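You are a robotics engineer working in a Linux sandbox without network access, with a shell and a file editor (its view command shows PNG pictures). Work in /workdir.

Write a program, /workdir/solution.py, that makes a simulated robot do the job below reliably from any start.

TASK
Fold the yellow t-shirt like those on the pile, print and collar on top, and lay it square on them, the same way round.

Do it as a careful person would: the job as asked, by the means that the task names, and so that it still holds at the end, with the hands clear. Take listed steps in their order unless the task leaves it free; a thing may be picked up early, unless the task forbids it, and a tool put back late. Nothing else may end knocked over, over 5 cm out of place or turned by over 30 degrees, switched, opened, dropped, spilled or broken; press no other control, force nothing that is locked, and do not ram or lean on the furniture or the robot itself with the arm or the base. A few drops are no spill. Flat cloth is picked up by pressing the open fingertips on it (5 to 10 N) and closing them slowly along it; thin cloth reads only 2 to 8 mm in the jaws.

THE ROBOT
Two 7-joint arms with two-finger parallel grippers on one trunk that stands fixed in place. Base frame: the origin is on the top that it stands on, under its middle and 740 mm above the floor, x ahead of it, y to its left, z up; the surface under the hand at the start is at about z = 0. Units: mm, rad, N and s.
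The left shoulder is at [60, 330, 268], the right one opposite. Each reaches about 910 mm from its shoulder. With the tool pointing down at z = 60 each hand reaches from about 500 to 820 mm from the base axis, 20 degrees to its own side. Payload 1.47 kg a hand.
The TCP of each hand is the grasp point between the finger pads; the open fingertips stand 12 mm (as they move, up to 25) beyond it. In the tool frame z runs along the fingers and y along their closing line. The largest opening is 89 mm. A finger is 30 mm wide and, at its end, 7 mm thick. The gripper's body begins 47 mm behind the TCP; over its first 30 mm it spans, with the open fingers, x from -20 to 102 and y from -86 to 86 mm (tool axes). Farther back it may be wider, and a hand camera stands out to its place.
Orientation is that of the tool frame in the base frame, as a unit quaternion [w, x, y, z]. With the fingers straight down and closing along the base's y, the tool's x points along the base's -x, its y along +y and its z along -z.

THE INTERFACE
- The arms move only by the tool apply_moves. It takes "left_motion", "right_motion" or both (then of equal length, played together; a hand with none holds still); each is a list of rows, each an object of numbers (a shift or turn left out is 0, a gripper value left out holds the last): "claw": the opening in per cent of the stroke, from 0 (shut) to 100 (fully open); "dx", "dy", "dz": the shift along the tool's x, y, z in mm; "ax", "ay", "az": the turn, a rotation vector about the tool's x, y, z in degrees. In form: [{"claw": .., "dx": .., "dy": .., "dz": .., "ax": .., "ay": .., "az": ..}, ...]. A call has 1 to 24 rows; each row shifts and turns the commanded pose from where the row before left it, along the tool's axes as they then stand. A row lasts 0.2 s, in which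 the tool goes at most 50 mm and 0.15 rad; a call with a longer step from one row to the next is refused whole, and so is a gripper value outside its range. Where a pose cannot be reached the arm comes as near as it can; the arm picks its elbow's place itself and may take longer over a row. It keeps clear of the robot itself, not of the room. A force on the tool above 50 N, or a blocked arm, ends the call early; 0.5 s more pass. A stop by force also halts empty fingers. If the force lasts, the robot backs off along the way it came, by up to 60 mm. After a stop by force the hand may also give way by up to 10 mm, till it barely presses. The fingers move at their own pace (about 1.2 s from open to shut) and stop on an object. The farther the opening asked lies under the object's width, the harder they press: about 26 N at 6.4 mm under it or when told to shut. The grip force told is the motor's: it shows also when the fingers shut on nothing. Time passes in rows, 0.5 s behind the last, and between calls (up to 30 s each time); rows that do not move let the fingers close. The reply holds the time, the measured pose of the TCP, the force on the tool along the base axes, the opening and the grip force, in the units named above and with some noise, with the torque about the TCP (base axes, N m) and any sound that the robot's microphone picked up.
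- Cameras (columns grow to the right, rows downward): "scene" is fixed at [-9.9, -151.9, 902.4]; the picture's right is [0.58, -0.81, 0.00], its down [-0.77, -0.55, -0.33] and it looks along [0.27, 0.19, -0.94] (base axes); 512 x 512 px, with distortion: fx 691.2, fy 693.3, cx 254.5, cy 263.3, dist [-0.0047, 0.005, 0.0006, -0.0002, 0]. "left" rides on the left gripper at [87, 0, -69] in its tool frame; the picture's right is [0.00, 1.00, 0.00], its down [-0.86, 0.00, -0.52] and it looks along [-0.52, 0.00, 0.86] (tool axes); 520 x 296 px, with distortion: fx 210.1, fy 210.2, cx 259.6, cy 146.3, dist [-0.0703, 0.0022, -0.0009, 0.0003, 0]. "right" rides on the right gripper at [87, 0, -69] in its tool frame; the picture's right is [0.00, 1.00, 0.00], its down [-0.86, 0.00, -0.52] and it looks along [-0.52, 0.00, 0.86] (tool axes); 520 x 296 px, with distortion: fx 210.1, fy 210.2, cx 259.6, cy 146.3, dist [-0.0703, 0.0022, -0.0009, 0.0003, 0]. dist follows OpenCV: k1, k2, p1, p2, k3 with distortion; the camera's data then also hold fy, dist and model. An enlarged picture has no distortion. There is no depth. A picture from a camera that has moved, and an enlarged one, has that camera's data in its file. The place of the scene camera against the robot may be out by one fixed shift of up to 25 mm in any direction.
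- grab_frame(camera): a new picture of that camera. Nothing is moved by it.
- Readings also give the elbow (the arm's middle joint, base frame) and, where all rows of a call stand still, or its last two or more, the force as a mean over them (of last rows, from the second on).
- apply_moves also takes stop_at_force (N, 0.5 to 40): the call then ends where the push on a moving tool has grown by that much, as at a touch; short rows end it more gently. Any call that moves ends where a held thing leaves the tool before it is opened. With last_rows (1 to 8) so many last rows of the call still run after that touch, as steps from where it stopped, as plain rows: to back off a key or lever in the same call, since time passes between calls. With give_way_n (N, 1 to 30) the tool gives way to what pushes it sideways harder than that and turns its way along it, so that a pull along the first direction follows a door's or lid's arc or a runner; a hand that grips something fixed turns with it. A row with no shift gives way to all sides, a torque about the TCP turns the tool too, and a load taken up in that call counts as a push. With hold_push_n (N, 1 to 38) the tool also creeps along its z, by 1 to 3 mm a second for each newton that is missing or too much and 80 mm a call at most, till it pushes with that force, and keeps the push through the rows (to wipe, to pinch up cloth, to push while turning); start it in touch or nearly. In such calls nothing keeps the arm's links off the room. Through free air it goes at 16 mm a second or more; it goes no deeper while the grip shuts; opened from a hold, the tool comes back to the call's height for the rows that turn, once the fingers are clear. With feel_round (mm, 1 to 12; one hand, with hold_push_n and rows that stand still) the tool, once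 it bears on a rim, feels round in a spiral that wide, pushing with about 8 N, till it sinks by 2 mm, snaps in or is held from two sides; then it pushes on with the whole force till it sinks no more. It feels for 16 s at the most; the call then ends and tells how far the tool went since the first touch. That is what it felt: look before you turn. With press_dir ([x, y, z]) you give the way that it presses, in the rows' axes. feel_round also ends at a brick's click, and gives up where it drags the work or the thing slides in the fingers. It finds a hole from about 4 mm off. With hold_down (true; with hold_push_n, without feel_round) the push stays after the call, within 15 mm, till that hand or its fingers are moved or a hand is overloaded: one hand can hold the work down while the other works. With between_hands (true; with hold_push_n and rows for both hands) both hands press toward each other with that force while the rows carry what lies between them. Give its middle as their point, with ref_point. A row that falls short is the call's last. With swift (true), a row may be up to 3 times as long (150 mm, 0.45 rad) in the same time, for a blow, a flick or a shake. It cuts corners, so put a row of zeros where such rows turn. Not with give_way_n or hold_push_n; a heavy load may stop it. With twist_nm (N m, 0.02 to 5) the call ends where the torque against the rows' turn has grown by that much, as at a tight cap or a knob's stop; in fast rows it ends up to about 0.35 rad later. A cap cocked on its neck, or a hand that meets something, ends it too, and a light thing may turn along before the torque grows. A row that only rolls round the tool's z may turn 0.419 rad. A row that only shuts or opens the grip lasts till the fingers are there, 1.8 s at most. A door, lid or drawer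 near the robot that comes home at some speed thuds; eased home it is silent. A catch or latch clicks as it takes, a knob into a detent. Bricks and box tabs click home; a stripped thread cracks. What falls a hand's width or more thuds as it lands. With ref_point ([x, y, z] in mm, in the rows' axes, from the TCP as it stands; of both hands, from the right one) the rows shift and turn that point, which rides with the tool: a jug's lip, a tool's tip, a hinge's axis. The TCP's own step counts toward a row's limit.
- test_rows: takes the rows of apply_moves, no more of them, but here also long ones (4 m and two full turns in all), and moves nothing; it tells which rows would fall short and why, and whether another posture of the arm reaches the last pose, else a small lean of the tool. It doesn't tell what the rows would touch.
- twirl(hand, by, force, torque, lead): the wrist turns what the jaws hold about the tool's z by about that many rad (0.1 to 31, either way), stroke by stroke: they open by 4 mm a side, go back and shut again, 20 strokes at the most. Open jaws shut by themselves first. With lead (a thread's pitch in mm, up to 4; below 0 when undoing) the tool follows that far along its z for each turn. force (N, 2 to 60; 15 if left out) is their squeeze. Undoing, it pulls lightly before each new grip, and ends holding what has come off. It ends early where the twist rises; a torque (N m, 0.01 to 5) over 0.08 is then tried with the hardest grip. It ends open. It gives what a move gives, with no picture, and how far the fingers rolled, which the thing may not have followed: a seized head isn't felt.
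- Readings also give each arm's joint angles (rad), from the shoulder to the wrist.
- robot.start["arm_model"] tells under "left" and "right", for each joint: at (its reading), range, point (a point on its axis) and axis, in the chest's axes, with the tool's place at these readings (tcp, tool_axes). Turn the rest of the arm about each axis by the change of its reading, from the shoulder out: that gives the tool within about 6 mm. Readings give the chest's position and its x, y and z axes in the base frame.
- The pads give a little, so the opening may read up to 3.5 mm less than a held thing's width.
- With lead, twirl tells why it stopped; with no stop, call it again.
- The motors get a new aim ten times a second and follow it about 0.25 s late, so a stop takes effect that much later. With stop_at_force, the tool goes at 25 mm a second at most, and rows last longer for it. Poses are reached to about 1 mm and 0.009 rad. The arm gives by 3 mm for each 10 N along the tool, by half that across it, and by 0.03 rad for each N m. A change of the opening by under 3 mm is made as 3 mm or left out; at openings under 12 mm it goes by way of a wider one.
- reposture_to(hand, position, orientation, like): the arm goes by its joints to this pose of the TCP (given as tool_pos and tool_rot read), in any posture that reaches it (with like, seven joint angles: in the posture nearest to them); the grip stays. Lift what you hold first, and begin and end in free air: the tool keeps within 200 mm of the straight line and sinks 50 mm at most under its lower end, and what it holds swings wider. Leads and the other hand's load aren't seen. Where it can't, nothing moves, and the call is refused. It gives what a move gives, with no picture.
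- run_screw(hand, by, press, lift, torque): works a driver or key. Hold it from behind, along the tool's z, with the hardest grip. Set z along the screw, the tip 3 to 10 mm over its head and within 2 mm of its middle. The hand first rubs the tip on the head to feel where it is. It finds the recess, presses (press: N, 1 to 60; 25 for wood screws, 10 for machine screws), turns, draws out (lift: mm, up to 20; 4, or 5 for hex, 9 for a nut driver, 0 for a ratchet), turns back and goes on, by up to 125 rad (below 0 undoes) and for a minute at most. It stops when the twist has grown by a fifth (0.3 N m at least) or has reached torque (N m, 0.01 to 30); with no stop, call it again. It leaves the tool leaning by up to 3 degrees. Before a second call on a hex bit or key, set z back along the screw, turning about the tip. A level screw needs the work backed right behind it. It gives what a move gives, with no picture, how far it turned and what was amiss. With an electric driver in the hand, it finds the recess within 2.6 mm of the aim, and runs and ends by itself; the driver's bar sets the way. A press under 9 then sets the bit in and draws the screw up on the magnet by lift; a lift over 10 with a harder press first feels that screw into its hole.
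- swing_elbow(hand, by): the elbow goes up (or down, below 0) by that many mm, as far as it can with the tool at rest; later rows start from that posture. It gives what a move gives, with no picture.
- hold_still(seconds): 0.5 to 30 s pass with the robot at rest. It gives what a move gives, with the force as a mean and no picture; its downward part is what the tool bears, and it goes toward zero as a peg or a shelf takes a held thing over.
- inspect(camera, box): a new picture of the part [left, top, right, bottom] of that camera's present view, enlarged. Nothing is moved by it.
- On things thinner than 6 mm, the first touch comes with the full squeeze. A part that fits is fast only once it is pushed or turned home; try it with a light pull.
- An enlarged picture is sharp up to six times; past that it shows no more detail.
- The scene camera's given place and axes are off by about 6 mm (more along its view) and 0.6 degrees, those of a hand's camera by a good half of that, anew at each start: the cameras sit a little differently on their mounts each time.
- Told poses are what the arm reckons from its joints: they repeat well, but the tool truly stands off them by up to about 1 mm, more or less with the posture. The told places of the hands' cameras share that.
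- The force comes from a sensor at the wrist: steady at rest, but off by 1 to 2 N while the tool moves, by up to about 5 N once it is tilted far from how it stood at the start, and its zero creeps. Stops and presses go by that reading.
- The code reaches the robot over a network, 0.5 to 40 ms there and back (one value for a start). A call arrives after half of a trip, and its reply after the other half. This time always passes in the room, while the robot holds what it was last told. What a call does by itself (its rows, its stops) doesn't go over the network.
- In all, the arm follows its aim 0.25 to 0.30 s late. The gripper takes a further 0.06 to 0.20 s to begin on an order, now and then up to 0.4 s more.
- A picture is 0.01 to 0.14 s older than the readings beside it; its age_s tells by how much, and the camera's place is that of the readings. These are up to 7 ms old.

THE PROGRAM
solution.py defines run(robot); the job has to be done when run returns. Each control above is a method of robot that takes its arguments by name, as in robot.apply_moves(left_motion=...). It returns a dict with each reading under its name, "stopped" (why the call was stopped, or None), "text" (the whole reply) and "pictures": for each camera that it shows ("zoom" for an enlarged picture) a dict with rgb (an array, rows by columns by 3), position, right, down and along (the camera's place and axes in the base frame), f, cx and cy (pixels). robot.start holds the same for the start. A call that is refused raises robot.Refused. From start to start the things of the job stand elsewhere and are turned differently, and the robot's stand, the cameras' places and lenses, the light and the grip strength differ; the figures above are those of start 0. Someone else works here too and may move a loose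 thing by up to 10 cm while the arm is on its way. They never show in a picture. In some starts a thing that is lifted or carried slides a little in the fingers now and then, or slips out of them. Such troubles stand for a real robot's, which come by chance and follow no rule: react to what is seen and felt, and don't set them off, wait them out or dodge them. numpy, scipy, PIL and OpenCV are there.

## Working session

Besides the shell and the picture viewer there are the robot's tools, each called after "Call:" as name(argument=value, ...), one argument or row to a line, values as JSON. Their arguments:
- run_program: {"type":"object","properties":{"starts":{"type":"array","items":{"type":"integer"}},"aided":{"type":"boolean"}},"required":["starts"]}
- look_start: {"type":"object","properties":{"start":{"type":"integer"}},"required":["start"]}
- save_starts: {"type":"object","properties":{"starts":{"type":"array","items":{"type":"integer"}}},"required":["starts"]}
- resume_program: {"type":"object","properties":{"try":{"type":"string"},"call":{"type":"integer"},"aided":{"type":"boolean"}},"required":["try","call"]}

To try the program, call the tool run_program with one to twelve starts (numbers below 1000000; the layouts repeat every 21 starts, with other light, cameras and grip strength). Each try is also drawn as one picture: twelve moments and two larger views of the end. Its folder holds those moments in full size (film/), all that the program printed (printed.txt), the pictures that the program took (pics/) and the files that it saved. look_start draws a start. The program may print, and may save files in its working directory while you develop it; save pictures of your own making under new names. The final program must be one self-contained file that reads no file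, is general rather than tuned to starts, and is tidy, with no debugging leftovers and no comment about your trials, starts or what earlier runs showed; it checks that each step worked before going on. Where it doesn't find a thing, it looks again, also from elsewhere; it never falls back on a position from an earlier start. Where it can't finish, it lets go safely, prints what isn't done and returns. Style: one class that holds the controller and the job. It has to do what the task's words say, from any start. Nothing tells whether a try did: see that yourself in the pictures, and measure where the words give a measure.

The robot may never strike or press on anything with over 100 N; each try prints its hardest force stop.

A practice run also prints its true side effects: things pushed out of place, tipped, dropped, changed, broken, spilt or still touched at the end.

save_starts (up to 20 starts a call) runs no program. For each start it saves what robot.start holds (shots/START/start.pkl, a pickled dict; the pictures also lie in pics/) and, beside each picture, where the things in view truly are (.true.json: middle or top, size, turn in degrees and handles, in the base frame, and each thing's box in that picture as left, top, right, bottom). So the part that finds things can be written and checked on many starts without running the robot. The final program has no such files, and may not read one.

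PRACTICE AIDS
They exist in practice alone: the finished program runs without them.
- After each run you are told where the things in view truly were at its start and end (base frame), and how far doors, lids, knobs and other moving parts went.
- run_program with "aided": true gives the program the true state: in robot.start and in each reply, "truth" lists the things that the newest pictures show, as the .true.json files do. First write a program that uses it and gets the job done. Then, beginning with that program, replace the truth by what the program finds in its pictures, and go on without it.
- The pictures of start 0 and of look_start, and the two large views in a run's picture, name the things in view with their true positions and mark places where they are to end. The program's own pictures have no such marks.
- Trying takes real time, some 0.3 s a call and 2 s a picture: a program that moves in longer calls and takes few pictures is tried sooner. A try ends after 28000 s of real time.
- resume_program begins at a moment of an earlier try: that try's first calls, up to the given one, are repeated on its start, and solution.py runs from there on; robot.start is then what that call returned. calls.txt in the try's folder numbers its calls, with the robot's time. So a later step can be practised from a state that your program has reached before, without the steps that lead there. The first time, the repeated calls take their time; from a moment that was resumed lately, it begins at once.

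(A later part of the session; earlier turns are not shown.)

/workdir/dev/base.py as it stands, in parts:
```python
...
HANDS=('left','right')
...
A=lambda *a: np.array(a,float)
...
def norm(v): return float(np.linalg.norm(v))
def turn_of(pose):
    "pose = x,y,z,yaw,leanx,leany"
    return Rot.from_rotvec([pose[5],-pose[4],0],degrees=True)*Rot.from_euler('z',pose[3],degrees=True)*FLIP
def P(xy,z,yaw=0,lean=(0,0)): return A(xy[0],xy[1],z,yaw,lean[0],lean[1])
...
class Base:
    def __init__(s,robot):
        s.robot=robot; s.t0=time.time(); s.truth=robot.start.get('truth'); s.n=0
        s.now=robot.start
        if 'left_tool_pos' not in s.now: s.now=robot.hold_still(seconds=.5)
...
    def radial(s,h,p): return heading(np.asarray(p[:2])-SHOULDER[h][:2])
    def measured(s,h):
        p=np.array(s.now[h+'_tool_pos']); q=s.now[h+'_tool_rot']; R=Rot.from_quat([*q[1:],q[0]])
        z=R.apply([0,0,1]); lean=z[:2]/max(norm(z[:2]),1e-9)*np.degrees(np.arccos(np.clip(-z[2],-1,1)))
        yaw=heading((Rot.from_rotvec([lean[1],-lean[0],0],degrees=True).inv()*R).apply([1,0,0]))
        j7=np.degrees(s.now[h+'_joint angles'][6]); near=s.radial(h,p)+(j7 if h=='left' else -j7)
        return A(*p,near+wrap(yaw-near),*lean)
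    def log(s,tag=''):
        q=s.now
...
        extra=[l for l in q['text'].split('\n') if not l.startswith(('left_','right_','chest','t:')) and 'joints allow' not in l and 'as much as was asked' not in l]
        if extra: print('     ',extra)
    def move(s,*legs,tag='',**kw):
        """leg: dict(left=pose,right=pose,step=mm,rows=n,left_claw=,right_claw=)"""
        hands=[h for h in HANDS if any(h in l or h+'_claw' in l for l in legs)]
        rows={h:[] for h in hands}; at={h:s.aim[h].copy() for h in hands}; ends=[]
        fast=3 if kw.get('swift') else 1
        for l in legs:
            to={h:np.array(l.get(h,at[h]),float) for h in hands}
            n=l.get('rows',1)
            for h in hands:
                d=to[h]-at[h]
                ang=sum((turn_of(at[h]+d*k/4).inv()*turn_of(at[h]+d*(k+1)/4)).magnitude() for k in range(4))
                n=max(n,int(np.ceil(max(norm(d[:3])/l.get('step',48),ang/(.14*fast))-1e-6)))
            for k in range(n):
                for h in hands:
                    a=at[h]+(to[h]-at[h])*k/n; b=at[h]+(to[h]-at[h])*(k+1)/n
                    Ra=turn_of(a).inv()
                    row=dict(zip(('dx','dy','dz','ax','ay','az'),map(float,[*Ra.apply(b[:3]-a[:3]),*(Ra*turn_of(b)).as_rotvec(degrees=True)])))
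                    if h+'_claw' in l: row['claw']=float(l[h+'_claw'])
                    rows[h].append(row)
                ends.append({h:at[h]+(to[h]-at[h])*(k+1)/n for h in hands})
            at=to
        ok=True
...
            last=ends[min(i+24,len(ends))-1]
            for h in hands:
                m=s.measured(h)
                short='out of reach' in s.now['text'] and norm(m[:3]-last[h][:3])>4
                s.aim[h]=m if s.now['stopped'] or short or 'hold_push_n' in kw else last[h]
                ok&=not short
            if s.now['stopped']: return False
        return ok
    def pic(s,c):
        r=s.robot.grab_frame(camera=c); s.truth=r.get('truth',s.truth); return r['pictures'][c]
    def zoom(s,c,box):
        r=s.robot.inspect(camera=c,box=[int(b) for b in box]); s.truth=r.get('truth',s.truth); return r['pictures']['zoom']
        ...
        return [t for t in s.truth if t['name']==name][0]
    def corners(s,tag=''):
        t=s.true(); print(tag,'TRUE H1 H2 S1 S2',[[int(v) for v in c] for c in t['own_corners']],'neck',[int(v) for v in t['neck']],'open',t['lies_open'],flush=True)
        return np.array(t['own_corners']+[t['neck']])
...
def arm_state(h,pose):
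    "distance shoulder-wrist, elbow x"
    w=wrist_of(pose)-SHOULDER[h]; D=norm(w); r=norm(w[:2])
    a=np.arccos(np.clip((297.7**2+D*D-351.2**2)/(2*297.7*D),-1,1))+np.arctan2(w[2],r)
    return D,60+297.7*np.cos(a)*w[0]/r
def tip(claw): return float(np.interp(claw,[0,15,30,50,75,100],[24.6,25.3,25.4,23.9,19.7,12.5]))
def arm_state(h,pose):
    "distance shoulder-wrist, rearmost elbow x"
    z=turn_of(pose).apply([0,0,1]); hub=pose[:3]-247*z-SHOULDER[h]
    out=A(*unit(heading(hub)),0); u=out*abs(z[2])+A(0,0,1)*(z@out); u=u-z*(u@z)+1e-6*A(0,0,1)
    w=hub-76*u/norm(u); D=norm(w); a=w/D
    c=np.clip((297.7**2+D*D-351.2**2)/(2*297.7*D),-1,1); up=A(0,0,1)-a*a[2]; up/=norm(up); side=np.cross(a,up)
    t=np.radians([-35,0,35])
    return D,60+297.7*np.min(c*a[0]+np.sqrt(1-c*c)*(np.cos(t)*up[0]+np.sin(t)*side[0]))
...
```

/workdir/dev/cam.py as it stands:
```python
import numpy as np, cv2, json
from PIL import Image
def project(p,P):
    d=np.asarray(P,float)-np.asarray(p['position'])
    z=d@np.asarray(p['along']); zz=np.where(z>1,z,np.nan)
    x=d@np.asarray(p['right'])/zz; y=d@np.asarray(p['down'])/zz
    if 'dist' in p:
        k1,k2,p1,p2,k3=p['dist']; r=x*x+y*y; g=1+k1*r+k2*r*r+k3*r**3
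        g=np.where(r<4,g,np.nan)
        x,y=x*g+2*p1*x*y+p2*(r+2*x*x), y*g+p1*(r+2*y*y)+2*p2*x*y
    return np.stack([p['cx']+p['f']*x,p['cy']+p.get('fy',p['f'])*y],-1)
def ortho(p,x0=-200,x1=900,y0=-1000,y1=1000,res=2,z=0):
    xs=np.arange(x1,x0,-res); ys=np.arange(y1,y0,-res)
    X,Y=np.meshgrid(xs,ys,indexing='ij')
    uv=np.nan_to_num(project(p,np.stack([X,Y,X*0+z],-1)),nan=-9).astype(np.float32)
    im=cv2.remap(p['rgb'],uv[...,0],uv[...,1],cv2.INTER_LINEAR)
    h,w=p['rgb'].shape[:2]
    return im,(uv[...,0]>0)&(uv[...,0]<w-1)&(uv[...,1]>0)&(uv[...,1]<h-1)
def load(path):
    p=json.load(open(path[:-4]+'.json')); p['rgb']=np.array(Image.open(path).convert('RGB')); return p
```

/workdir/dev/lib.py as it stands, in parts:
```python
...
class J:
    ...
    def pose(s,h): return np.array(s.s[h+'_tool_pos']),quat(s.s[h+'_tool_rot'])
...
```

View /workdir/tmp/a.png

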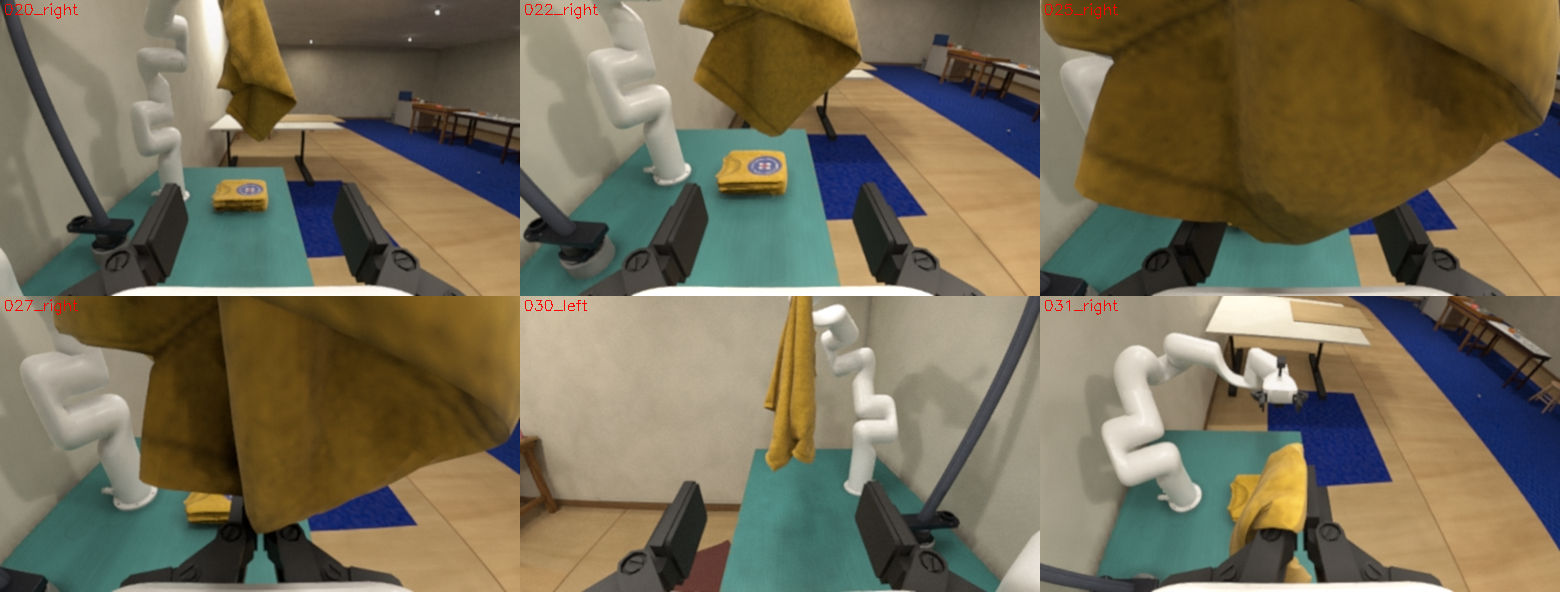

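Call:
resume_program(
  try="008_start4",
  call=25,
  aided=true,
)

```text
start 4: the program ran to its end; ended at 53 s after 18 calls; force stops 0; side effects: kid tee is still touched; pressed on wally+ with the arm or base; picture: runs/009_start4/film.png
truly, at the start (base frame, mm): yellow t-shirt middle [306.0, -7.0, 26.0], its own corners (two of the hem, then the upper outer ends) [[288.0, -4.0, 1.0], [331.0, -55.0, 1.0], [358.0, -87.0, 5.0], [229.0, 54.0, 1.0]], the middle of its top edge [326.0, -121.0, 1.0], 24% lying open; folded yellow t-shirt middle [351.0, 310.0, 52.0], turned 89.0 degrees; folded yellow t-shirt middle [344.0, 305.0, 31.0], turned 90.0 degrees; folded yellow t-shirt middle [351.0, 314.0, 10.0], turned 88.0 degrees
truly, at the end (base frame, mm): yellow t-shirt middle [196.0, -291.0, 22.0], its own corners (two of the hem, then the upper outer ends) [[250.0, -246.0, 9.0], [160.0, -449.0, 2.0], [139.0, -157.0, 17.0], [212.0, -152.0, 4.0]], the middle of its top edge [134.0, -317.0, 11.0], 29% lying open; folded yellow t-shirt middle [351.0, 310.0, 52.0], turned 89.0 degrees; folded yellow t-shirt middle [344.0, 305.0, 31.0], turned 90.0 degrees; folded yellow t-shirt middle [351.0, 314.0, 10.0], turned 88.0 degrees
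 TRUE H1 H2 S1 S2 [[433, 15, 280], [432, -27, 427], [400, -22, 714], [334, -20, 307]] neck [331, -78, 545] open 0.1
[21s t=34.9]  l:[334, -19, 318, -90, 0, -90] F[0.1, 0.7, 0.2] o88.8 r:[398, -21, 722, 90, 10, 71] F[0.5, -1.2, -0.7] o2.7
[61s t=41.4]  l:[333, -20, 316, -90, 0, -90] F[-0.4, 1.0, 0.3] o2.7 r:[398, -22, 722, 90, 10, 70] F[0.4, -1.0, -0.8] o2.7
[81s t=43.6]  l:[329, 90, 450, -90, 0, -60] F[-0.4, 0.5, -0.4] o2.7 r:[330, -271, 451, 90, 0, 60] F[0.2, -0.7, 0.0] o2.7
[90s t=44.8]  l:[329, 120, 450, -90, 0, -60] F[0.2, -0.3, -0.3] o2.7 r:[330, -301, 452, 90, 0, 60] F[0.0, -0.2, -0.1] o2.7
 TRUE H1 H2 S1 S2 [[325, 90, 186], [327, -204, 168], [330, -302, 444], [328, 110, 432]] neck [293, -97, 398] open 0.16
[109s t=46.9]  l:[238, 116, 388, -90, -2, -53] F[1.7, 0.6, -1.4] o2.7 r:[240, -301, 400, 90, 1, 53] F[0.2, -0.4, -0.5] o2.7
      ['the left upper arm leant on something, up to 433 N', 'hardest press of base, trunk or arm so far: 434 N', 'stops so far: 1', 'stopped in row 5 (left hand): the arm was blocked (upper arm on something outside); the commanded pose is now the measured one']
 TRUE H1 H2 S1 S2 [[288, 83, 124], [267, -208, 107], [240, -303, 393], [240, 110, 376]] neck [209, -97, 332] open 0.19
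[163s t=53.3]  l:[450, 300, 351, -30, 0, 0] F[-0.1, 0.4, 0.1] o44.1 r:[440, -89, 481, 0, 25, 0] F[0.1, 0.0, 0.1] o88.8
      ['the left upper arm leant on something, up to 18 N', 'hardest press of base, trunk or arm so far: 434 N', 'stops so far: 1']
 TRUE H1 H2 S1 S2 [[250, -246, 9], [160, -449, 2], [139, -157, 17], [212, -152, 4]] neck [134, -317, 11] open 0.29
```

```bash
cd /workdir; python3 dev/sheet.py last; ls runs | tail -2
```

```text
008_start4
009_start4
```

View /workdir/tmp/a.png

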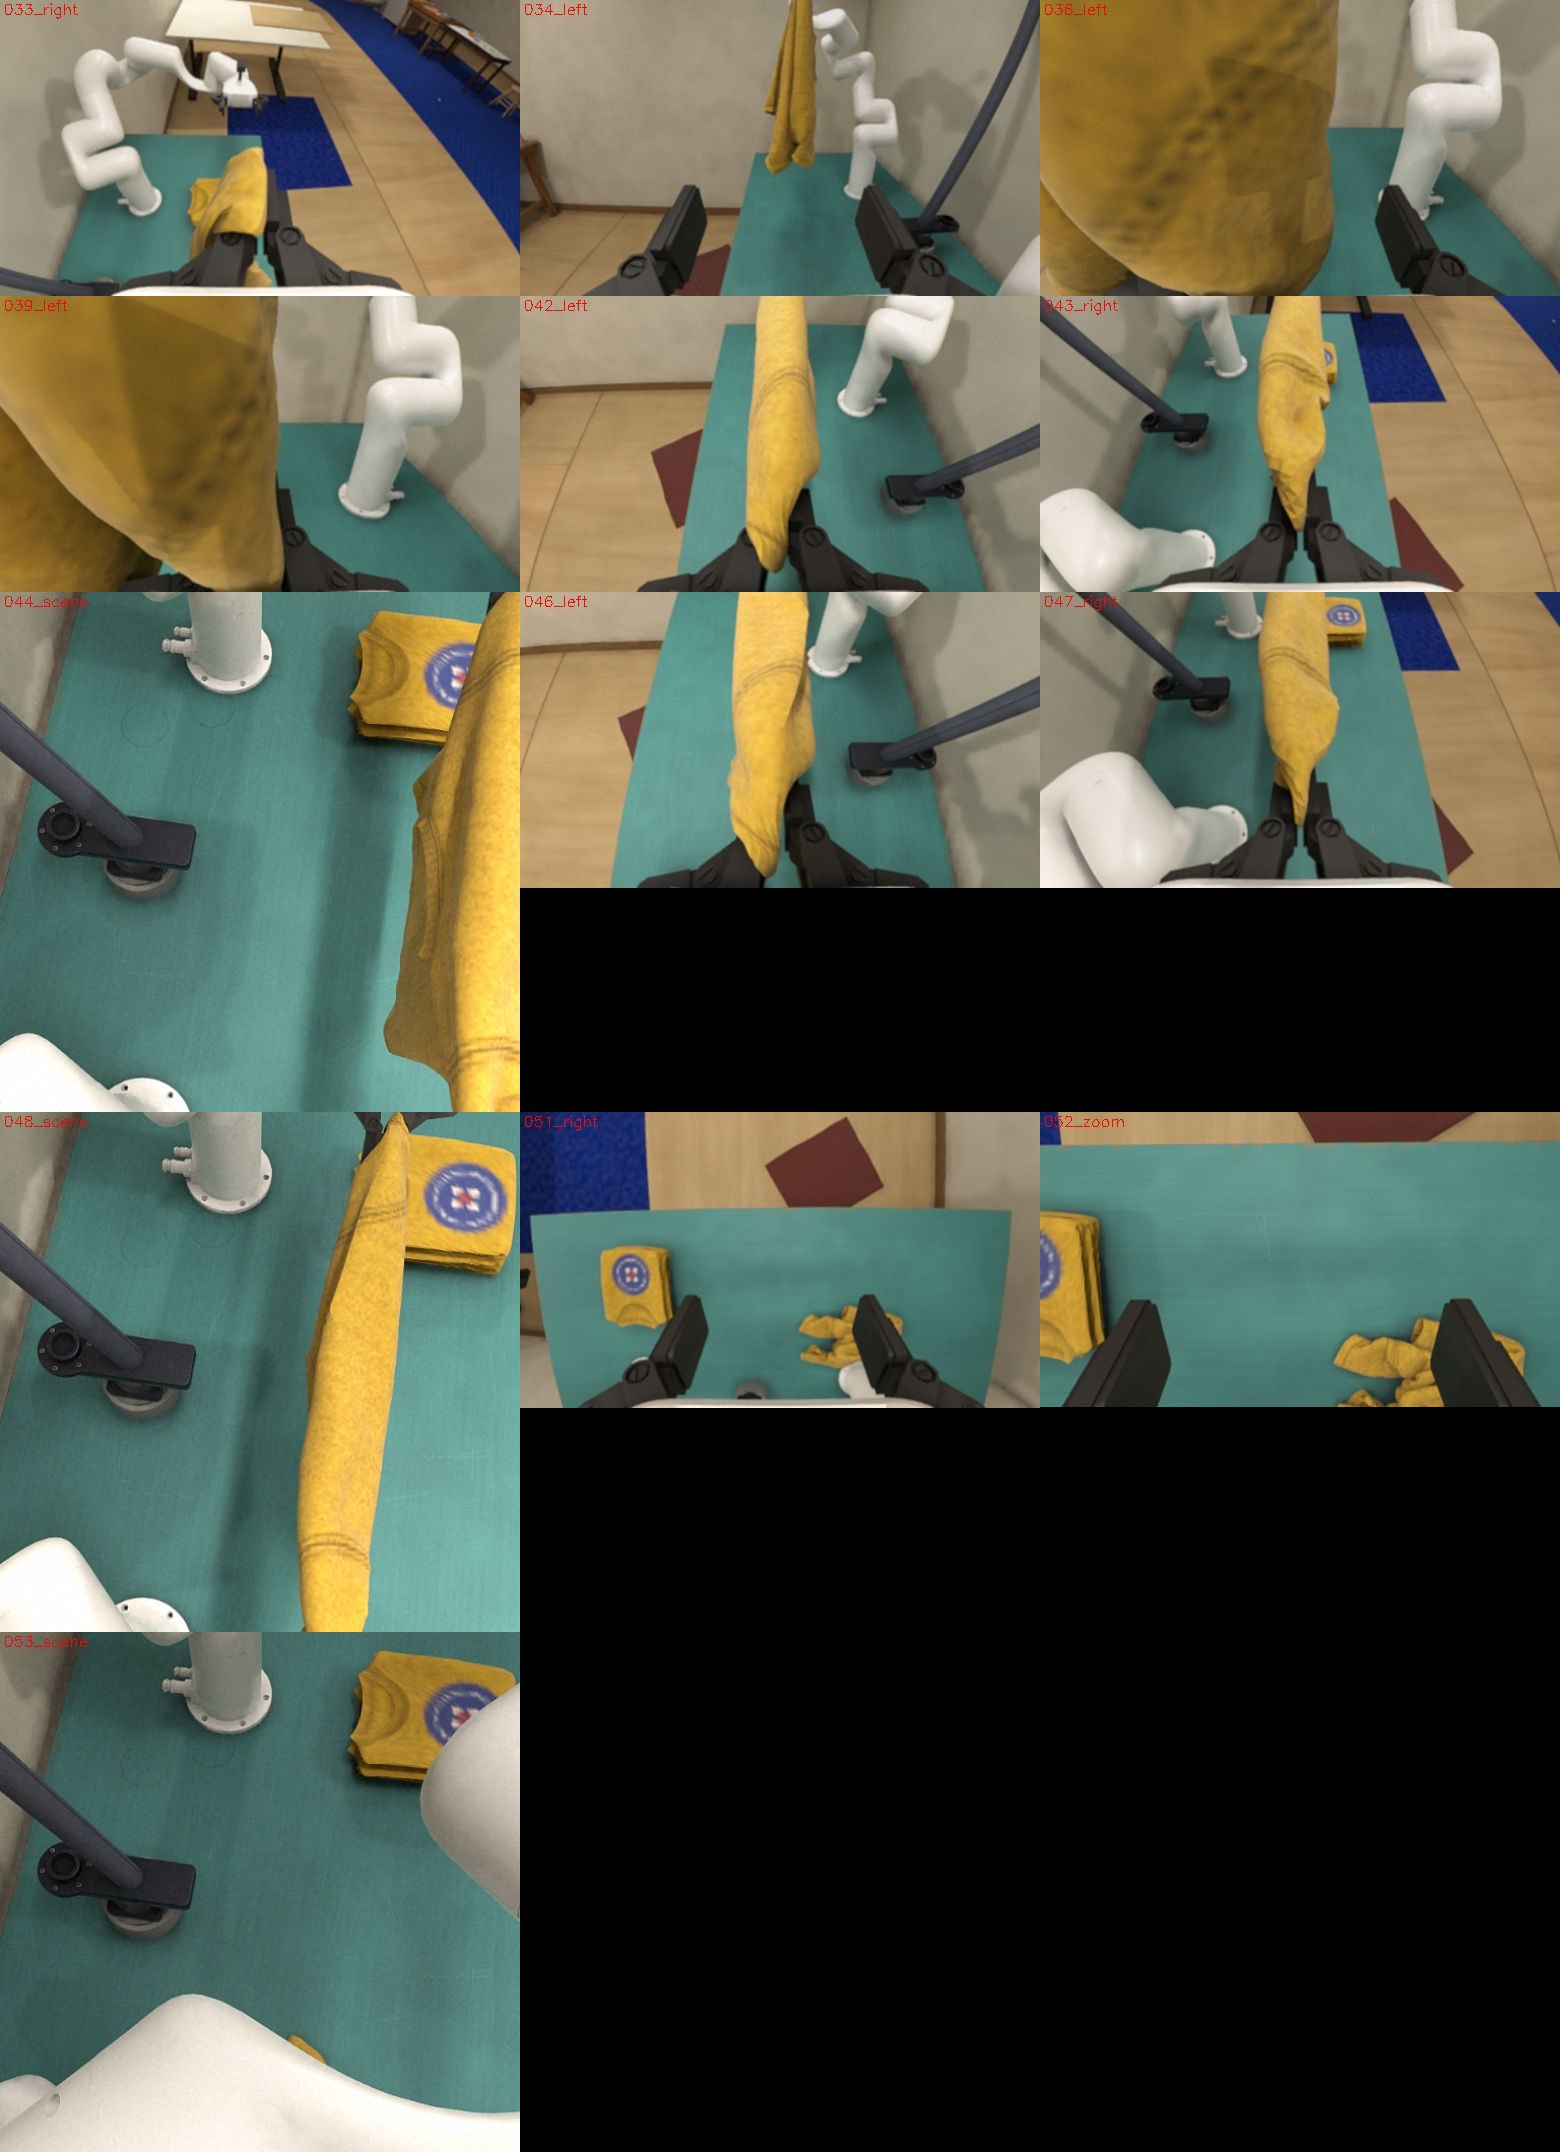

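```bash
cd /workdir; sed -n 26,40p runs/009_start4/calls.txt; python3 - <<'E'
import re
s=open('dev/base.py').read()
s=s.replace("""            s.now=s.robot.apply_moves(**{h+'_motion':rows[h][i:i+24] for h in hands},**kw); s.log(tag)
""","""            before=s.now
            s.now=s.robot.apply_moves(**{h+'_motion':rows[h][i:i+24] for h in hands},**kw); s.log(tag)
            import pickle
            with open('moves.pkl','ab') as f: pickle.dump(({k:v for k,v in before.items() if k not in('pictures','truth')},ends[i:i+24],{k:v for k,v in s.now.items() if k not in('pictures','truth')}),f)
""")
s=s.replace("""        print(f"[{time.time()-s.t0:.0f}s t={q['t']}] {tag}",*[f"{h[0]}:{np.round(s.measured(h)).astype(int).tolist()} F{q[h+'_wrist_force']} o{q[h+'_opening']}" for h in HANDS],flush=True)""",
"""        with open('log.txt','a') as f: print(f"[{time.time()-s.t0:.0f}s t={q['t']}] {tag}",*[f"{h[0]}:{np.round(s.measured(h)).astype(int).tolist()} F{q[h+'_wrist_force']} o{q[h+'_opening']} e{q[h+'_elbow'][0]:.0f}" for h in HANDS],file=f)""")
s=s.replace("t=np.radians([-35,0,35])","t=np.radians([-50,-25,0,25,50])")
open('dev/base.py','w').write(s)
E
python3 - <<'E'
import sys;sys.path.insert(0,'/workdir/dev')
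from base import *
for l in ((-30,-20),(-40,-10),(-40,0),(-20,-20),(0,-50)):
  print(l,[np.round(arm_state('left',P(p,z,-90,l))).tolist() for p,z in (((330,120),450),((190,120),370),((200,120),300),((480,120),40))],[np.round(arm_state('right',P(p,z,90,(l[0],-l[1])))).tolist() for p,z in (((330,-300),450),((190,-300),370),((200,-300),300),((480,-300),40))])
E
```

```text
26 31.4 s grab_frame
27 34.9 s apply_moves
28 34.9 s grab_frame
29 41.4 s apply_moves
30 41.4 s grab_frame
31 43.6 s apply_moves
32 44.8 s apply_moves
33 44.8 s grab_frame
34 44.9 s grab_frame
35 44.9 s grab_frame
36 46.9 s apply_moves
37 46.9 s grab_frame
38 46.9 s grab_frame
39 46.9 s grab_frame
40 53.3 s apply_moves
(-30, -20) [[536.0, 58.0], [389.0, -92.0], [339.0, -91.0], [488.0, 223.0]] [[537.0, 63.0], [395.0, -86.0], [341.0, -87.0], [480.0, 243.0]]
(-40, -10) [[573.0, 110.0], [425.0, -45.0], [380.0, -46.0], [542.0, 250.0]] [[558.0, 101.0], [408.0, -55.0], [359.0, -51.0], [520.0, 283.0]]
(-40, 0) [[590.0, 126.0], [445.0, -39.0], [402.0, -41.0], [556.0, 247.0]] [[561.0, 103.0], [412.0, -53.0], [362.0, -49.0], [521.0, 277.0]]
(-20, -20) [[514.0, 18.0], [372.0, -123.0], [317.0, -127.0], [445.0, 191.0]] [[517.0, 23.0], [382.0, -121.0], [323.0, -128.0], [436.0, 211.0]]
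(0, -50) [[387.0, -87.0], [253.0, -208.0], [190.0, -214.0], [352.0, 210.0]] [[454.0, -51.0], [346.0, -167.0], [287.0, -177.0], [381.0, 141.0]]
```

```bash
cd /workdir; cat > solution.py <<'E'
import sys; sys.path.insert(0,'/workdir/dev')
from base import *
def run(robot):
    j=Base(robot)
    def both(x,z,l,w=218): return dict(left=P((x,-90+w),z,-90,(l[0],-l[1])),right=P((x,-90-w),z,90,(l[0],l[1])))
    j.move(both(330,420,(-35,15)))
    j.move(both(200,360,(-42,10)),both(205,270,(-42,10)),dict(both(460,40,(-40,10)),step=35))
    j.pic('left'); j.pic('right'); j.corners()
    j.move(dict(left_claw=50,right_claw=50,rows=4),both(500,110,(-40,10),240),
        dict(left=P((450,300),350,-30,(0,0)),right=P((440,-90),480,0,(25,0)),right_claw=100))
    j.pic('right'); j.zoom('right',[140,80,380,240]);j.pic('scene'); j.corners()
    j.move(dict(left=P((420,250),400,-90,(0,-25)),right=P((450,-330),420,60,(15,15)),right_claw=0))
    j.pic('right');j.pic('left')
    rng=np.random.default_rng(0)
    for k in range(30):
        leg={}
        for h,sg in (('left',1),('right',-1)):
            while True:
                xy=(rng.uniform(250,600),sg*rng.uniform(170,550)); l=rng.uniform(-45,45,2)
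                p=P(xy,rng.uniform(200,600),j.radial(h,xy)+rng.uniform(-110,110),l)
                st=[arm_state(h,j.aim[h]+(p-j.aim[h])*t) for t in (.25,.5,.75,1)]
                if all(250<a<620 and b>-40 for a,b in st): break
            leg[h]=p
        j.move(leg)
E
```

```text
(no output)
```

Call:
resume_program(
  try="009_start4",
  call=32,
  aided=true,
)

```text
start 4: the program ran to its end; ended at 178 s after 43 calls; force stops 0; side effects: none; picture: runs/010_start4/film.png
truly, at the start (base frame, mm): yellow t-shirt middle [306.0, -7.0, 26.0], its own corners (two of the hem, then the upper outer ends) [[288.0, -4.0, 1.0], [331.0, -55.0, 1.0], [358.0, -87.0, 5.0], [229.0, 54.0, 1.0]], the middle of its top edge [326.0, -121.0, 1.0], 24% lying open; folded yellow t-shirt middle [351.0, 310.0, 52.0], turned 89.0 degrees; folded yellow t-shirt middle [344.0, 305.0, 31.0], turned 90.0 degrees; folded yellow t-shirt middle [351.0, 314.0, 10.0], turned 88.0 degrees
truly, at the end (base frame, mm): yellow t-shirt middle [369.0, -76.0, 6.0], its own corners (two of the hem, then the upper outer ends) [[190.0, 106.0, 2.0], [159.0, -211.0, 8.0], [466.0, -321.0, 2.0], [459.0, 140.0, 1.0]], the middle of its top edge [375.0, -96.0, 7.0], 72% lying open; folded yellow t-shirt middle [351.0, 310.0, 52.0], turned 89.0 degrees
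 TRUE H1 H2 S1 S2 [[190, 106, 2], [159, -211, 8], [458, -314, 35], [449, 134, 25]] neck [374, -97, 8] open 0.7
 TRUE H1 H2 S1 S2 [[190, 106, 2], [159, -211, 8], [466, -321, 2], [459, 140, 1]] neck [375, -96, 7] open 0.72
```

```bash
cd /workdir; python3 dev/sheet.py last; head -8 $(ls -d runs/* | tail -1)/log.txt;  tail -1 $(ls -d runs/* | tail -1)/log.txt
```

```text
[18s t=46.8]  l:[330, 127, 420, -90, -35, -15] F[-0.2, 0.3, -0.5] o2.7 e89 r:[330, -308, 420, 90, -35, 15] F[0.1, 0.3, -0.4] o2.7 e99
[50s t=50.5]  l:[461, 127, 39, -90, -40, -10] F[-0.2, 0.4, -0.2] o2.7 e258 r:[461, -308, 39, 90, -40, 10] F[-0.1, -0.2, 0.1] o2.7 e263
[76s t=56.4]  l:[450, 299, 349, -30, 0, 0] F[0.1, -0.2, -0.4] o44.1 e38 r:[441, -91, 480, 0, 25, 0] F[0.1, -0.1, 0.2] o88.5 e70
[82s t=58.8]  l:[420, 250, 399, -90, 0, -25] F[-0.2, 0.2, -0.1] o44.1 e34 r:[450, -330, 420, 60, 15, 15] F[-0.5, 0.2, 0.0] o0.0 e58
[86s t=61.6]  l:[463, 448, 526, -93, 4, 39] F[-0.2, 0.4, 0.2] o44.1 e71 r:[356, -332, 468, 32, -42, -34] F[-0.5, 0.0, 0.4] o0.0 e169
[91s t=65.4]  l:[458, 297, 290, 22, -10, 35] F[-0.5, 0.4, 0.4] o44.1 e108 r:[369, -228, 292, -80, -5, 27] F[-0.1, -0.3, -0.3] o0.0 e8
[97s t=70.2]  l:[392, 245, 319, 23, -37, 7] F[0.0, 0.5, -0.2] o44.1 e135 r:[404, -534, 448, 78, 0, -6] F[-0.3, 0.2, 0.0] o0.0 e63
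[104s t=75.6]  l:[582, 345, 412, 64, 23, -1] F[0.4, 0.3, 0.0] o44.1 e68 r:[516, -366, 537, -100, 39, -39] F[-0.2, -0.1, 0.0] o0.0 e93
[231s t=177.5]  l:[313, 467, 458, -37, -21, 6] F[-0.3, 0.3, -0.2] o44.1 e19 r:[523, -246, 342, 62, -18, 9] F[-0.5, -0.3, -0.1] o0.0 e209
```

View /workdir/tmp/a.png

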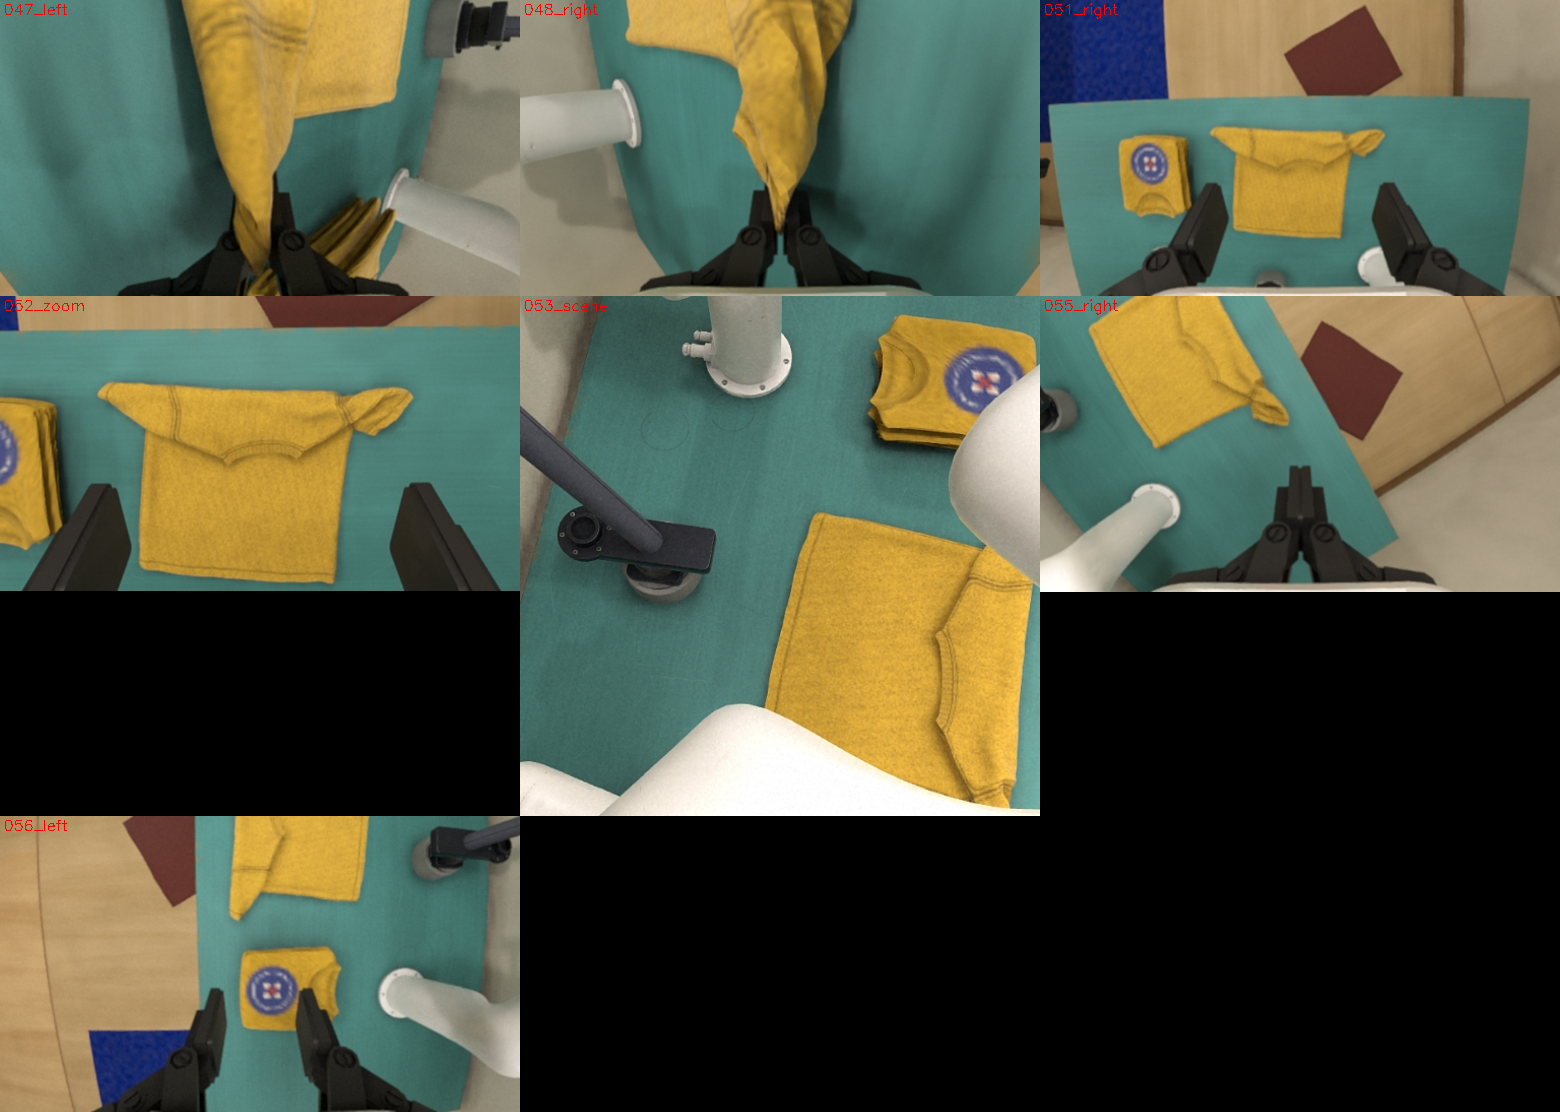

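```bash
cd /workdir; python3 - <<'E'
import sys;sys.path.insert(0,'/workdir/dev')
from cam import *
p=load('runs/010_start4/pics/052_zoom.png')
im,m=ortho(p,100,560,-380,440,0.6,3)
for x in range(100,560,50): cv2.line(im,(0,int((560-x)/.6)),(10,int((560-x)/.6)),(255,0,0),1);cv2.putText(im,str(x),(12,int((560-x)/.6)),0,.4,(255,0,0))
for y in range(-350,440,50): cv2.line(im,(int((440-y)/.6),0),(int((440-y)/.6),10),(255,0,0),1);cv2.putText(im,str(y),(int((440-y)/.6),22),0,.4,(255,0,0))
for x,y in [[190, 106], [159, -211], [466, -321], [459, 140],[375, -96]]: cv2.circle(im,(int((440-y)/.6),int((560-x)/.6)),4,(255,0,0),1)
Image.fromarray(im).save('tmp/a.png')
E
cat > dev/kin.py <<'E'
import numpy as np,pickle
from scipy.spatial.transform import Rotation as Rot
def fk(m,q):
    R=np.eye(3); t=np.zeros(3); pts=[];axs=[]
    for a0,p,a,qi in zip(m['at'],m['point'],m['axis'],q):
        p=np.array(p);a=np.array(a);a=a/np.linalg.norm(a)
        pts.append(R@p+t);axs.append(R@a)
        Ri=Rot.from_rotvec(a*(qi-a0)).as_matrix()
        t=t+R@(p-Ri@p); R=R@Ri
    tcp=R@np.array(m['tcp'])+t; T=R@np.array(m['tool_axes']).T
    pts=np.array(pts);axs=np.array(axs)
    J=np.vstack([np.cross(axs,tcp-pts).T,axs.T])
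    return tcp+[0,0,268],T,J,pts+[0,0,268]
def loadmoves(f):
    out=[]
    with open(f,'rb') as F:
        while True:
            try: out.append(pickle.load(F))
            except EOFError: return out
E
python3 - <<'E'
import sys;sys.path.insert(0,'/workdir/dev')
from base import *
from kin import *
M=pickle.load(open('shots/4/start.pkl','rb'))['arm_model']
mv=loadmoves('runs/010_start4/moves.pkl')
def sim(h,q,ends,W=np.ones(7)):
    q=np.array(q)
    for e in ends:
        for it in range(3):
            p,T,J,pts=fk(M[h],q)
            err=np.r_[e[h][:3]-p,(turn_of(e[h])*Rot.from_matrix(T).inv()).as_rotvec()]
            q=q+W*(np.linalg.pinv(J*W)@err)
    return q
for b,ends,a in mv[:22]:
    for h in ('left',):
        if h not in ends[0]: continue
        q=sim(h,b[h+'_joint angles'],ends); p,T,J,pts=fk(M[h],a[h+'_joint angles'])
        print(len(ends),round(a['t']-b['t'],1),np.round(a[h+'_joint angles'],2),np.round(q-a[h+'_joint angles'],2),np.round(fk(M[h],q)[3][3]-a[h+'_elbow']))
E
```

```text
7 2.0 [ 0.94 -0.12 -0.59  1.66  0.43  2.04 -1.09] [ 0.02  0.   -0.02 -0.    0.    0.   -0.  ] [0. 1. 0.]
15 3.7 [ 0.69  0.76 -0.5   1.65  0.62  1.56 -1.64] [ 0.02  0.   -0.03  0.    0.01  0.01 -0.01] [-2. -3. -0.]
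20 5.9 [ 0.89 -0.4  -0.65  2.   -0.24  1.46 -0.23] [ 0.03  0.   -0.02 -0.01 -0.01  0.01  0.01] [2. 1. 0.]
9 2.4 [ 1.19 -0.72 -0.82  2.01 -0.12  1.46 -1.12] [-0.01  0.01  0.   -0.    0.01  0.   -0.01] [-2. -4.  2.]
11 2.8 [ 1.09 -0.29 -0.74  1.53 -0.9   1.91 -1.51] [ 0.02 -0.01 -0.    0.   -0.01  0.01  0.01] [-0.  2. -0.]
16 3.8 [ 0.96 -0.   -0.57  1.92 -0.49  1.64  0.85] [ 0.05  0.   -0.05 -0.   -0.    0.   -0.  ] [ 0. -1.  0.]
21 4.8 [ 0.82  0.12 -0.63  1.68  0.06  2.02  0.58] [ 0.01  0.   -0.02 -0.    0.    0.    0.  ] [ 0. -1. -0.]
24 5.4 [ 0.8  -0.22 -0.74  1.82 -0.17  1.08  1.21] [-0.06  0.01  0.05  0.    0.01 -0.   -0.  ] [-1. -5.  0.]
23 5.2 [ 0.63  0.13 -0.8   1.68 -0.55  1.97  1.51] [ 0.04  0.01 -0.04  0.   -0.   -0.   -0.01] [-0. -2. -1.]
21 4.8 [ 1.22 -0.48 -1.03  2.25  0.4   0.49 -0.68] [-0.09  0.06  0.07 -0.01  0.12  0.03 -0.09] [ -3. -20.   8.]
15 3.6 [ 0.5   0.01 -0.49  1.29 -0.7   1.54  1.17] [ 0.02  0.   -0.02 -0.   -0.    0.   -0.  ] [ 1. -0.  0.]
18 4.2 [ 0.79 -0.32 -0.46  1.64 -0.74  1.28 -1.05] [-0.03  0.01  0.02 -0.01  0.01  0.   -0.01] [ 2. -5.  1.]
24 5.4 [ 0.23 -0.43 -0.02  2.   -0.42  2.07  2.1 ] [ 0.01  0.01 -0.   -0.01 -0.    0.01  0.  ] [2. 1. 1.]
1 0.8 [ 0.2  -0.44 -0.    2.04 -0.42  2.08  2.23] [ 0.    0.01  0.   -0.01 -0.    0.01  0.  ] [3. 0. 1.]
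17 4.0 [ 0.34 -0.36 -0.02  2.25 -1.16  1.02  1.84] [ 0.01  0.   -0.01 -0.   -0.01  0.01 -0.  ] [ 0.  1. -0.]
16 3.7 [ 0.95 -0.29 -0.87  1.89  0.46  1.54 -0.52] [-0.07  0.03  0.05 -0.01  0.03  0.02 -0.02] [  1. -10.   2.]
9 2.4 [ 0.8  -0.62 -0.67  1.36 -0.43  2.13 -1.06] [ 0.02  0.01 -0.01 -0.01 -0.01  0.01  0.  ] [ 3. -0.  0.]
18 4.2 [ 0.56  0.27 -0.79  1.81  0.93  1.44  0.8 ] [ 0.04  0.01 -0.05 -0.01  0.02  0.01 -0.  ] [ 2. -4. -1.]
21 4.8 [ 0.39 -0.03 -0.9   1.97  0.65  1.43 -0.2 ] [ 0.03 -0.   -0.03 -0.   -0.01 -0.    0.  ] [-1.  1. -0.]
24 5.4 [ 0.54 -0.18 -0.52  1.6  -0.51  1.42 -0.7 ] [-0.02  0.01  0.02 -0.01  0.    0.   -0.  ] [ 1. -2.  0.]
5 1.6 [ 0.56 -0.14 -0.46  1.53 -0.73  1.47 -0.91] [ 0.01  0.   -0.   -0.   -0.01  0.    0.  ] [ 1. -0. -0.]
22 5.0 [ 0.72 -0.08  0.15  1.98 -0.27  2.01  1.5 ] [-0.01  0.01  0.01 -0.   -0.    0.   -0.  ] [ 2. -1.  0.]
```

View /workdir/tmp/a.png

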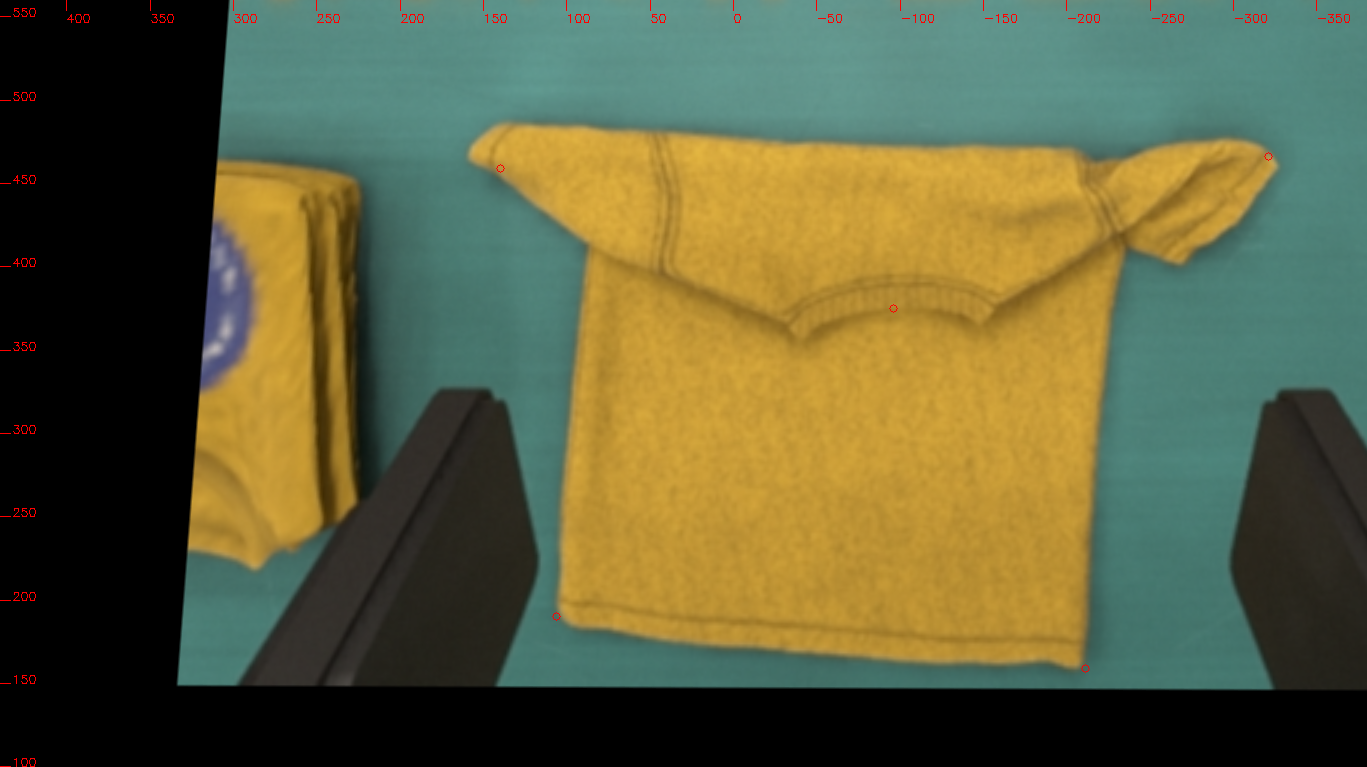

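```bash
cd /workdir; sed -n 32,42p runs/010_start4/calls.txt; python3 - <<'E'
s=open('dev/base.py').read()
s=s.replace("""        ok=True
        for i in range(0,len(ends),24):""","""        for h in hands:
            q=np.array(s.now[h+'_joint angles']); worst=1e9; lim=1e9
            for e in ends:
                q,pts,err=follow(s.model[h],q,e[h]); worst=min(worst,pts[3,0]); lim=min(lim,np.min(np.minimum(q-RANGE[:,0],RANGE[:,1]-q)))
                if err>3: print('UNREACH',h,np.round(e[h]),err); break
            if worst<-60 or lim<.05: print('GUARD',tag,h,worst,lim)
            if worst<-90: raise RuntimeError('elbow')
        ok=True
        for i in range(0,len(ends),24):""")
s=s.replace("        s.aim={h:s.measured(h) for h in HANDS}\n","""        s.aim={h:s.measured(h) for h in HANDS}
        import pickle
        s.model=robot.start.get('arm_model') or pickle.load(open('/workdir/shots/4/start.pkl','rb'))['arm_model']
""")
s+='''
RANGE=np.array([[-3.05433, 3.05433], [-2.02458, 2.05949], [-3.05433, 3.05433], [-0.05236, 3.15905], [-3.05433, 3.05433], [-1.65806, 3.10669], [-3.05433, 3.05433]])
def forward(m,q):
    if '_p' not in m:
        m['_p']=np.array(m['point'])+[0,0,268]; a=np.array(m['axis']); m['_a']=a/np.linalg.norm(a,axis=1)[:,None]
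    turns=Rot.from_rotvec(m['_a']*(q-m['at'])[:,None]).as_matrix()
    R=np.eye(3); t=np.zeros(3); pts=np.empty((8,3)); axs=np.empty((7,3))
    for i in range(7):
        pts[i]=R@m['_p'][i]+t; axs[i]=R@m['_a'][i]; R=R@turns[i]; t=pts[i]-R@m['_p'][i]
    pts[7]=R@(np.array(m['tcp'])+[0,0,268])+t
    return pts,axs,R@np.array(m['tool_axes']).T
def follow(m,q,pose):
    want=turn_of(pose).as_matrix()
    for it in range(4):
        pts,axs,T=forward(m,q); E=want@T.T
        err=np.r_[(pose[:3]-pts[7])/300,(E[2,1]-E[1,2])/2,(E[0,2]-E[2,0])/2,(E[1,0]-E[0,1])/2]
        if it==3 or norm(err)<.002: break
        J=np.vstack([np.cross(axs,pts[7]-pts[:7]).T/300,axs.T])
        q=q+np.clip(J.T@np.linalg.solve(J@J.T+1e-4*np.eye(6),err),-.3,.3)
    return q,pts,norm(err)*300
'''
s=s.replace("    def corners(s,tag=''):","""    def pinch(s,spots,claw=50,force=7,over=5,via=70):
        "spots: hand -> pose (z = surface height)"
        def at(h,dz):
            p=spots[h].copy(); l=np.radians(norm(p[4:]))
            z=turn_of(p).apply([0,0,1]); p[:3]+=-z*tip(claw)+A(0,0,dz+15*np.sin(l)); return p
        s.move({**{h:at(h,via) for h in spots},**{h+'_claw':claw for h in spots}},{h:at(h,over) for h in spots},tag='to pinch')
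        s.move(dict(rows=2,**{h+'_claw':claw for h in spots}),{h+'_claw':0 for h in spots},hold_push_n=force,tag='pinch')
    def up(s,h,dz): return s.aim[h]+A(0,0,dz,0,0,0)
    def corners(s,tag=''):""")
open('dev/base.py','w').write(s)
E
cat > solution.py <<'E'
import sys; sys.path.insert(0,'/workdir/dev')
from base import *
def run(robot):
    j=Base(robot)
    j.move(dict(left=P((260,90),250,-90),right=P((260,-195),250,90)))
    j.pinch(dict(left=P((202,82),0,-95),right=P((176,-190),0,85)),claw=50)
    j.pic('left'); j.pic('right')
    def both(x,z,l,w=136): return dict(left=P((x,-70+w),z,-90,(l[0],-l[1])),right=P((x,-70-w),z,90,(l[0],l[1])))
    j.move(dict(left=j.up('left',60),right=j.up('right',60)),both(330,470,(-15,10)))
    j.pic('left'); j.pic('right'); j.pic('scene'); j.corners()
    j.move(both(150,440,(-35,5)),both(150,400,(-35,5)),dict(both(540,35,(-35,5)),step=35))
    j.pic('left'); j.pic('right'); j.corners()
    j.move(dict(left_claw=50,right_claw=50,rows=4),both(580,110,(-30,5)),
        dict(left=P((450,300),350,-30,(0,0)),right=P((440,-70),490,0,(25,0)),right_claw=100))
    j.pic('right'); j.zoom('right',[140,80,380,260]);j.pic('scene'); j.corners()
E
```

```text
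32 44.8 s apply_moves
33 46.8 s apply_moves
34 50.5 s apply_moves
35 50.6 s grab_frame
36 50.6 s grab_frame
37 56.4 s apply_moves
38 56.4 s grab_frame
39 56.4 s inspect
40 56.4 s grab_frame
41 58.8 s apply_moves
42 58.8 s grab_frame
```

Call:
resume_program(
  try="010_start4",
  call=37,
  aided=true,
)

```text
start 4: the program ran to its end; ended at 81 s after 16 calls; force stops 0; side effects: none; picture: runs/011_start4/film.png
truly, at the start (base frame, mm): yellow t-shirt middle [306.0, -7.0, 26.0], its own corners (two of the hem, then the upper outer ends) [[288.0, -4.0, 1.0], [331.0, -55.0, 1.0], [358.0, -87.0, 5.0], [229.0, 54.0, 1.0]], the middle of its top edge [326.0, -121.0, 1.0], 24% lying open; folded yellow t-shirt middle [351.0, 310.0, 52.0], turned 89.0 degrees; folded yellow t-shirt middle [344.0, 305.0, 31.0], turned 90.0 degrees; folded yellow t-shirt middle [351.0, 314.0, 10.0], turned 88.0 degrees
truly, at the end (base frame, mm): yellow t-shirt middle [332.0, -69.0, 6.0], its own corners (two of the hem, then the upper outer ends) [[534.0, 93.0, 10.0], [544.0, -218.0, 14.0], [195.0, -214.0, 23.0], [202.0, 102.0, 16.0]], the middle of its top edge [134.0, -71.0, 2.0], 85% lying open; folded yellow t-shirt middle [351.0, 310.0, 52.0], turned 89.0 degrees; folded yellow t-shirt middle [344.0, 305.0, 31.0], turned 90.0 degrees; folded yellow t-shirt middle [351.0, 314.0, 10.0], turned 88.0 degrees
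GUARD to pinch right 52.45688755716863 -0.028547883952171116
GUARD pinch right 122.77972687129466 0.008004626435421436
GUARD  right 104.00148093361551 0.014757558030832563
 TRUE H1 H2 S1 S2 [[324, 86, 447], [322, -220, 450], [341, -252, 110], [342, 101, 114]] neck [323, -72, 43] open 0.15
 TRUE H1 H2 S1 S2 [[527, 90, 17], [528, -221, 20], [195, -214, 23], [202, 102, 16]] neck [134, -71, 2] open 0.83
 TRUE H1 H2 S1 S2 [[534, 93, 10], [544, -218, 14], [195, -214, 23], [202, 102, 16]] neck [134, -71, 2] open 0.85
```

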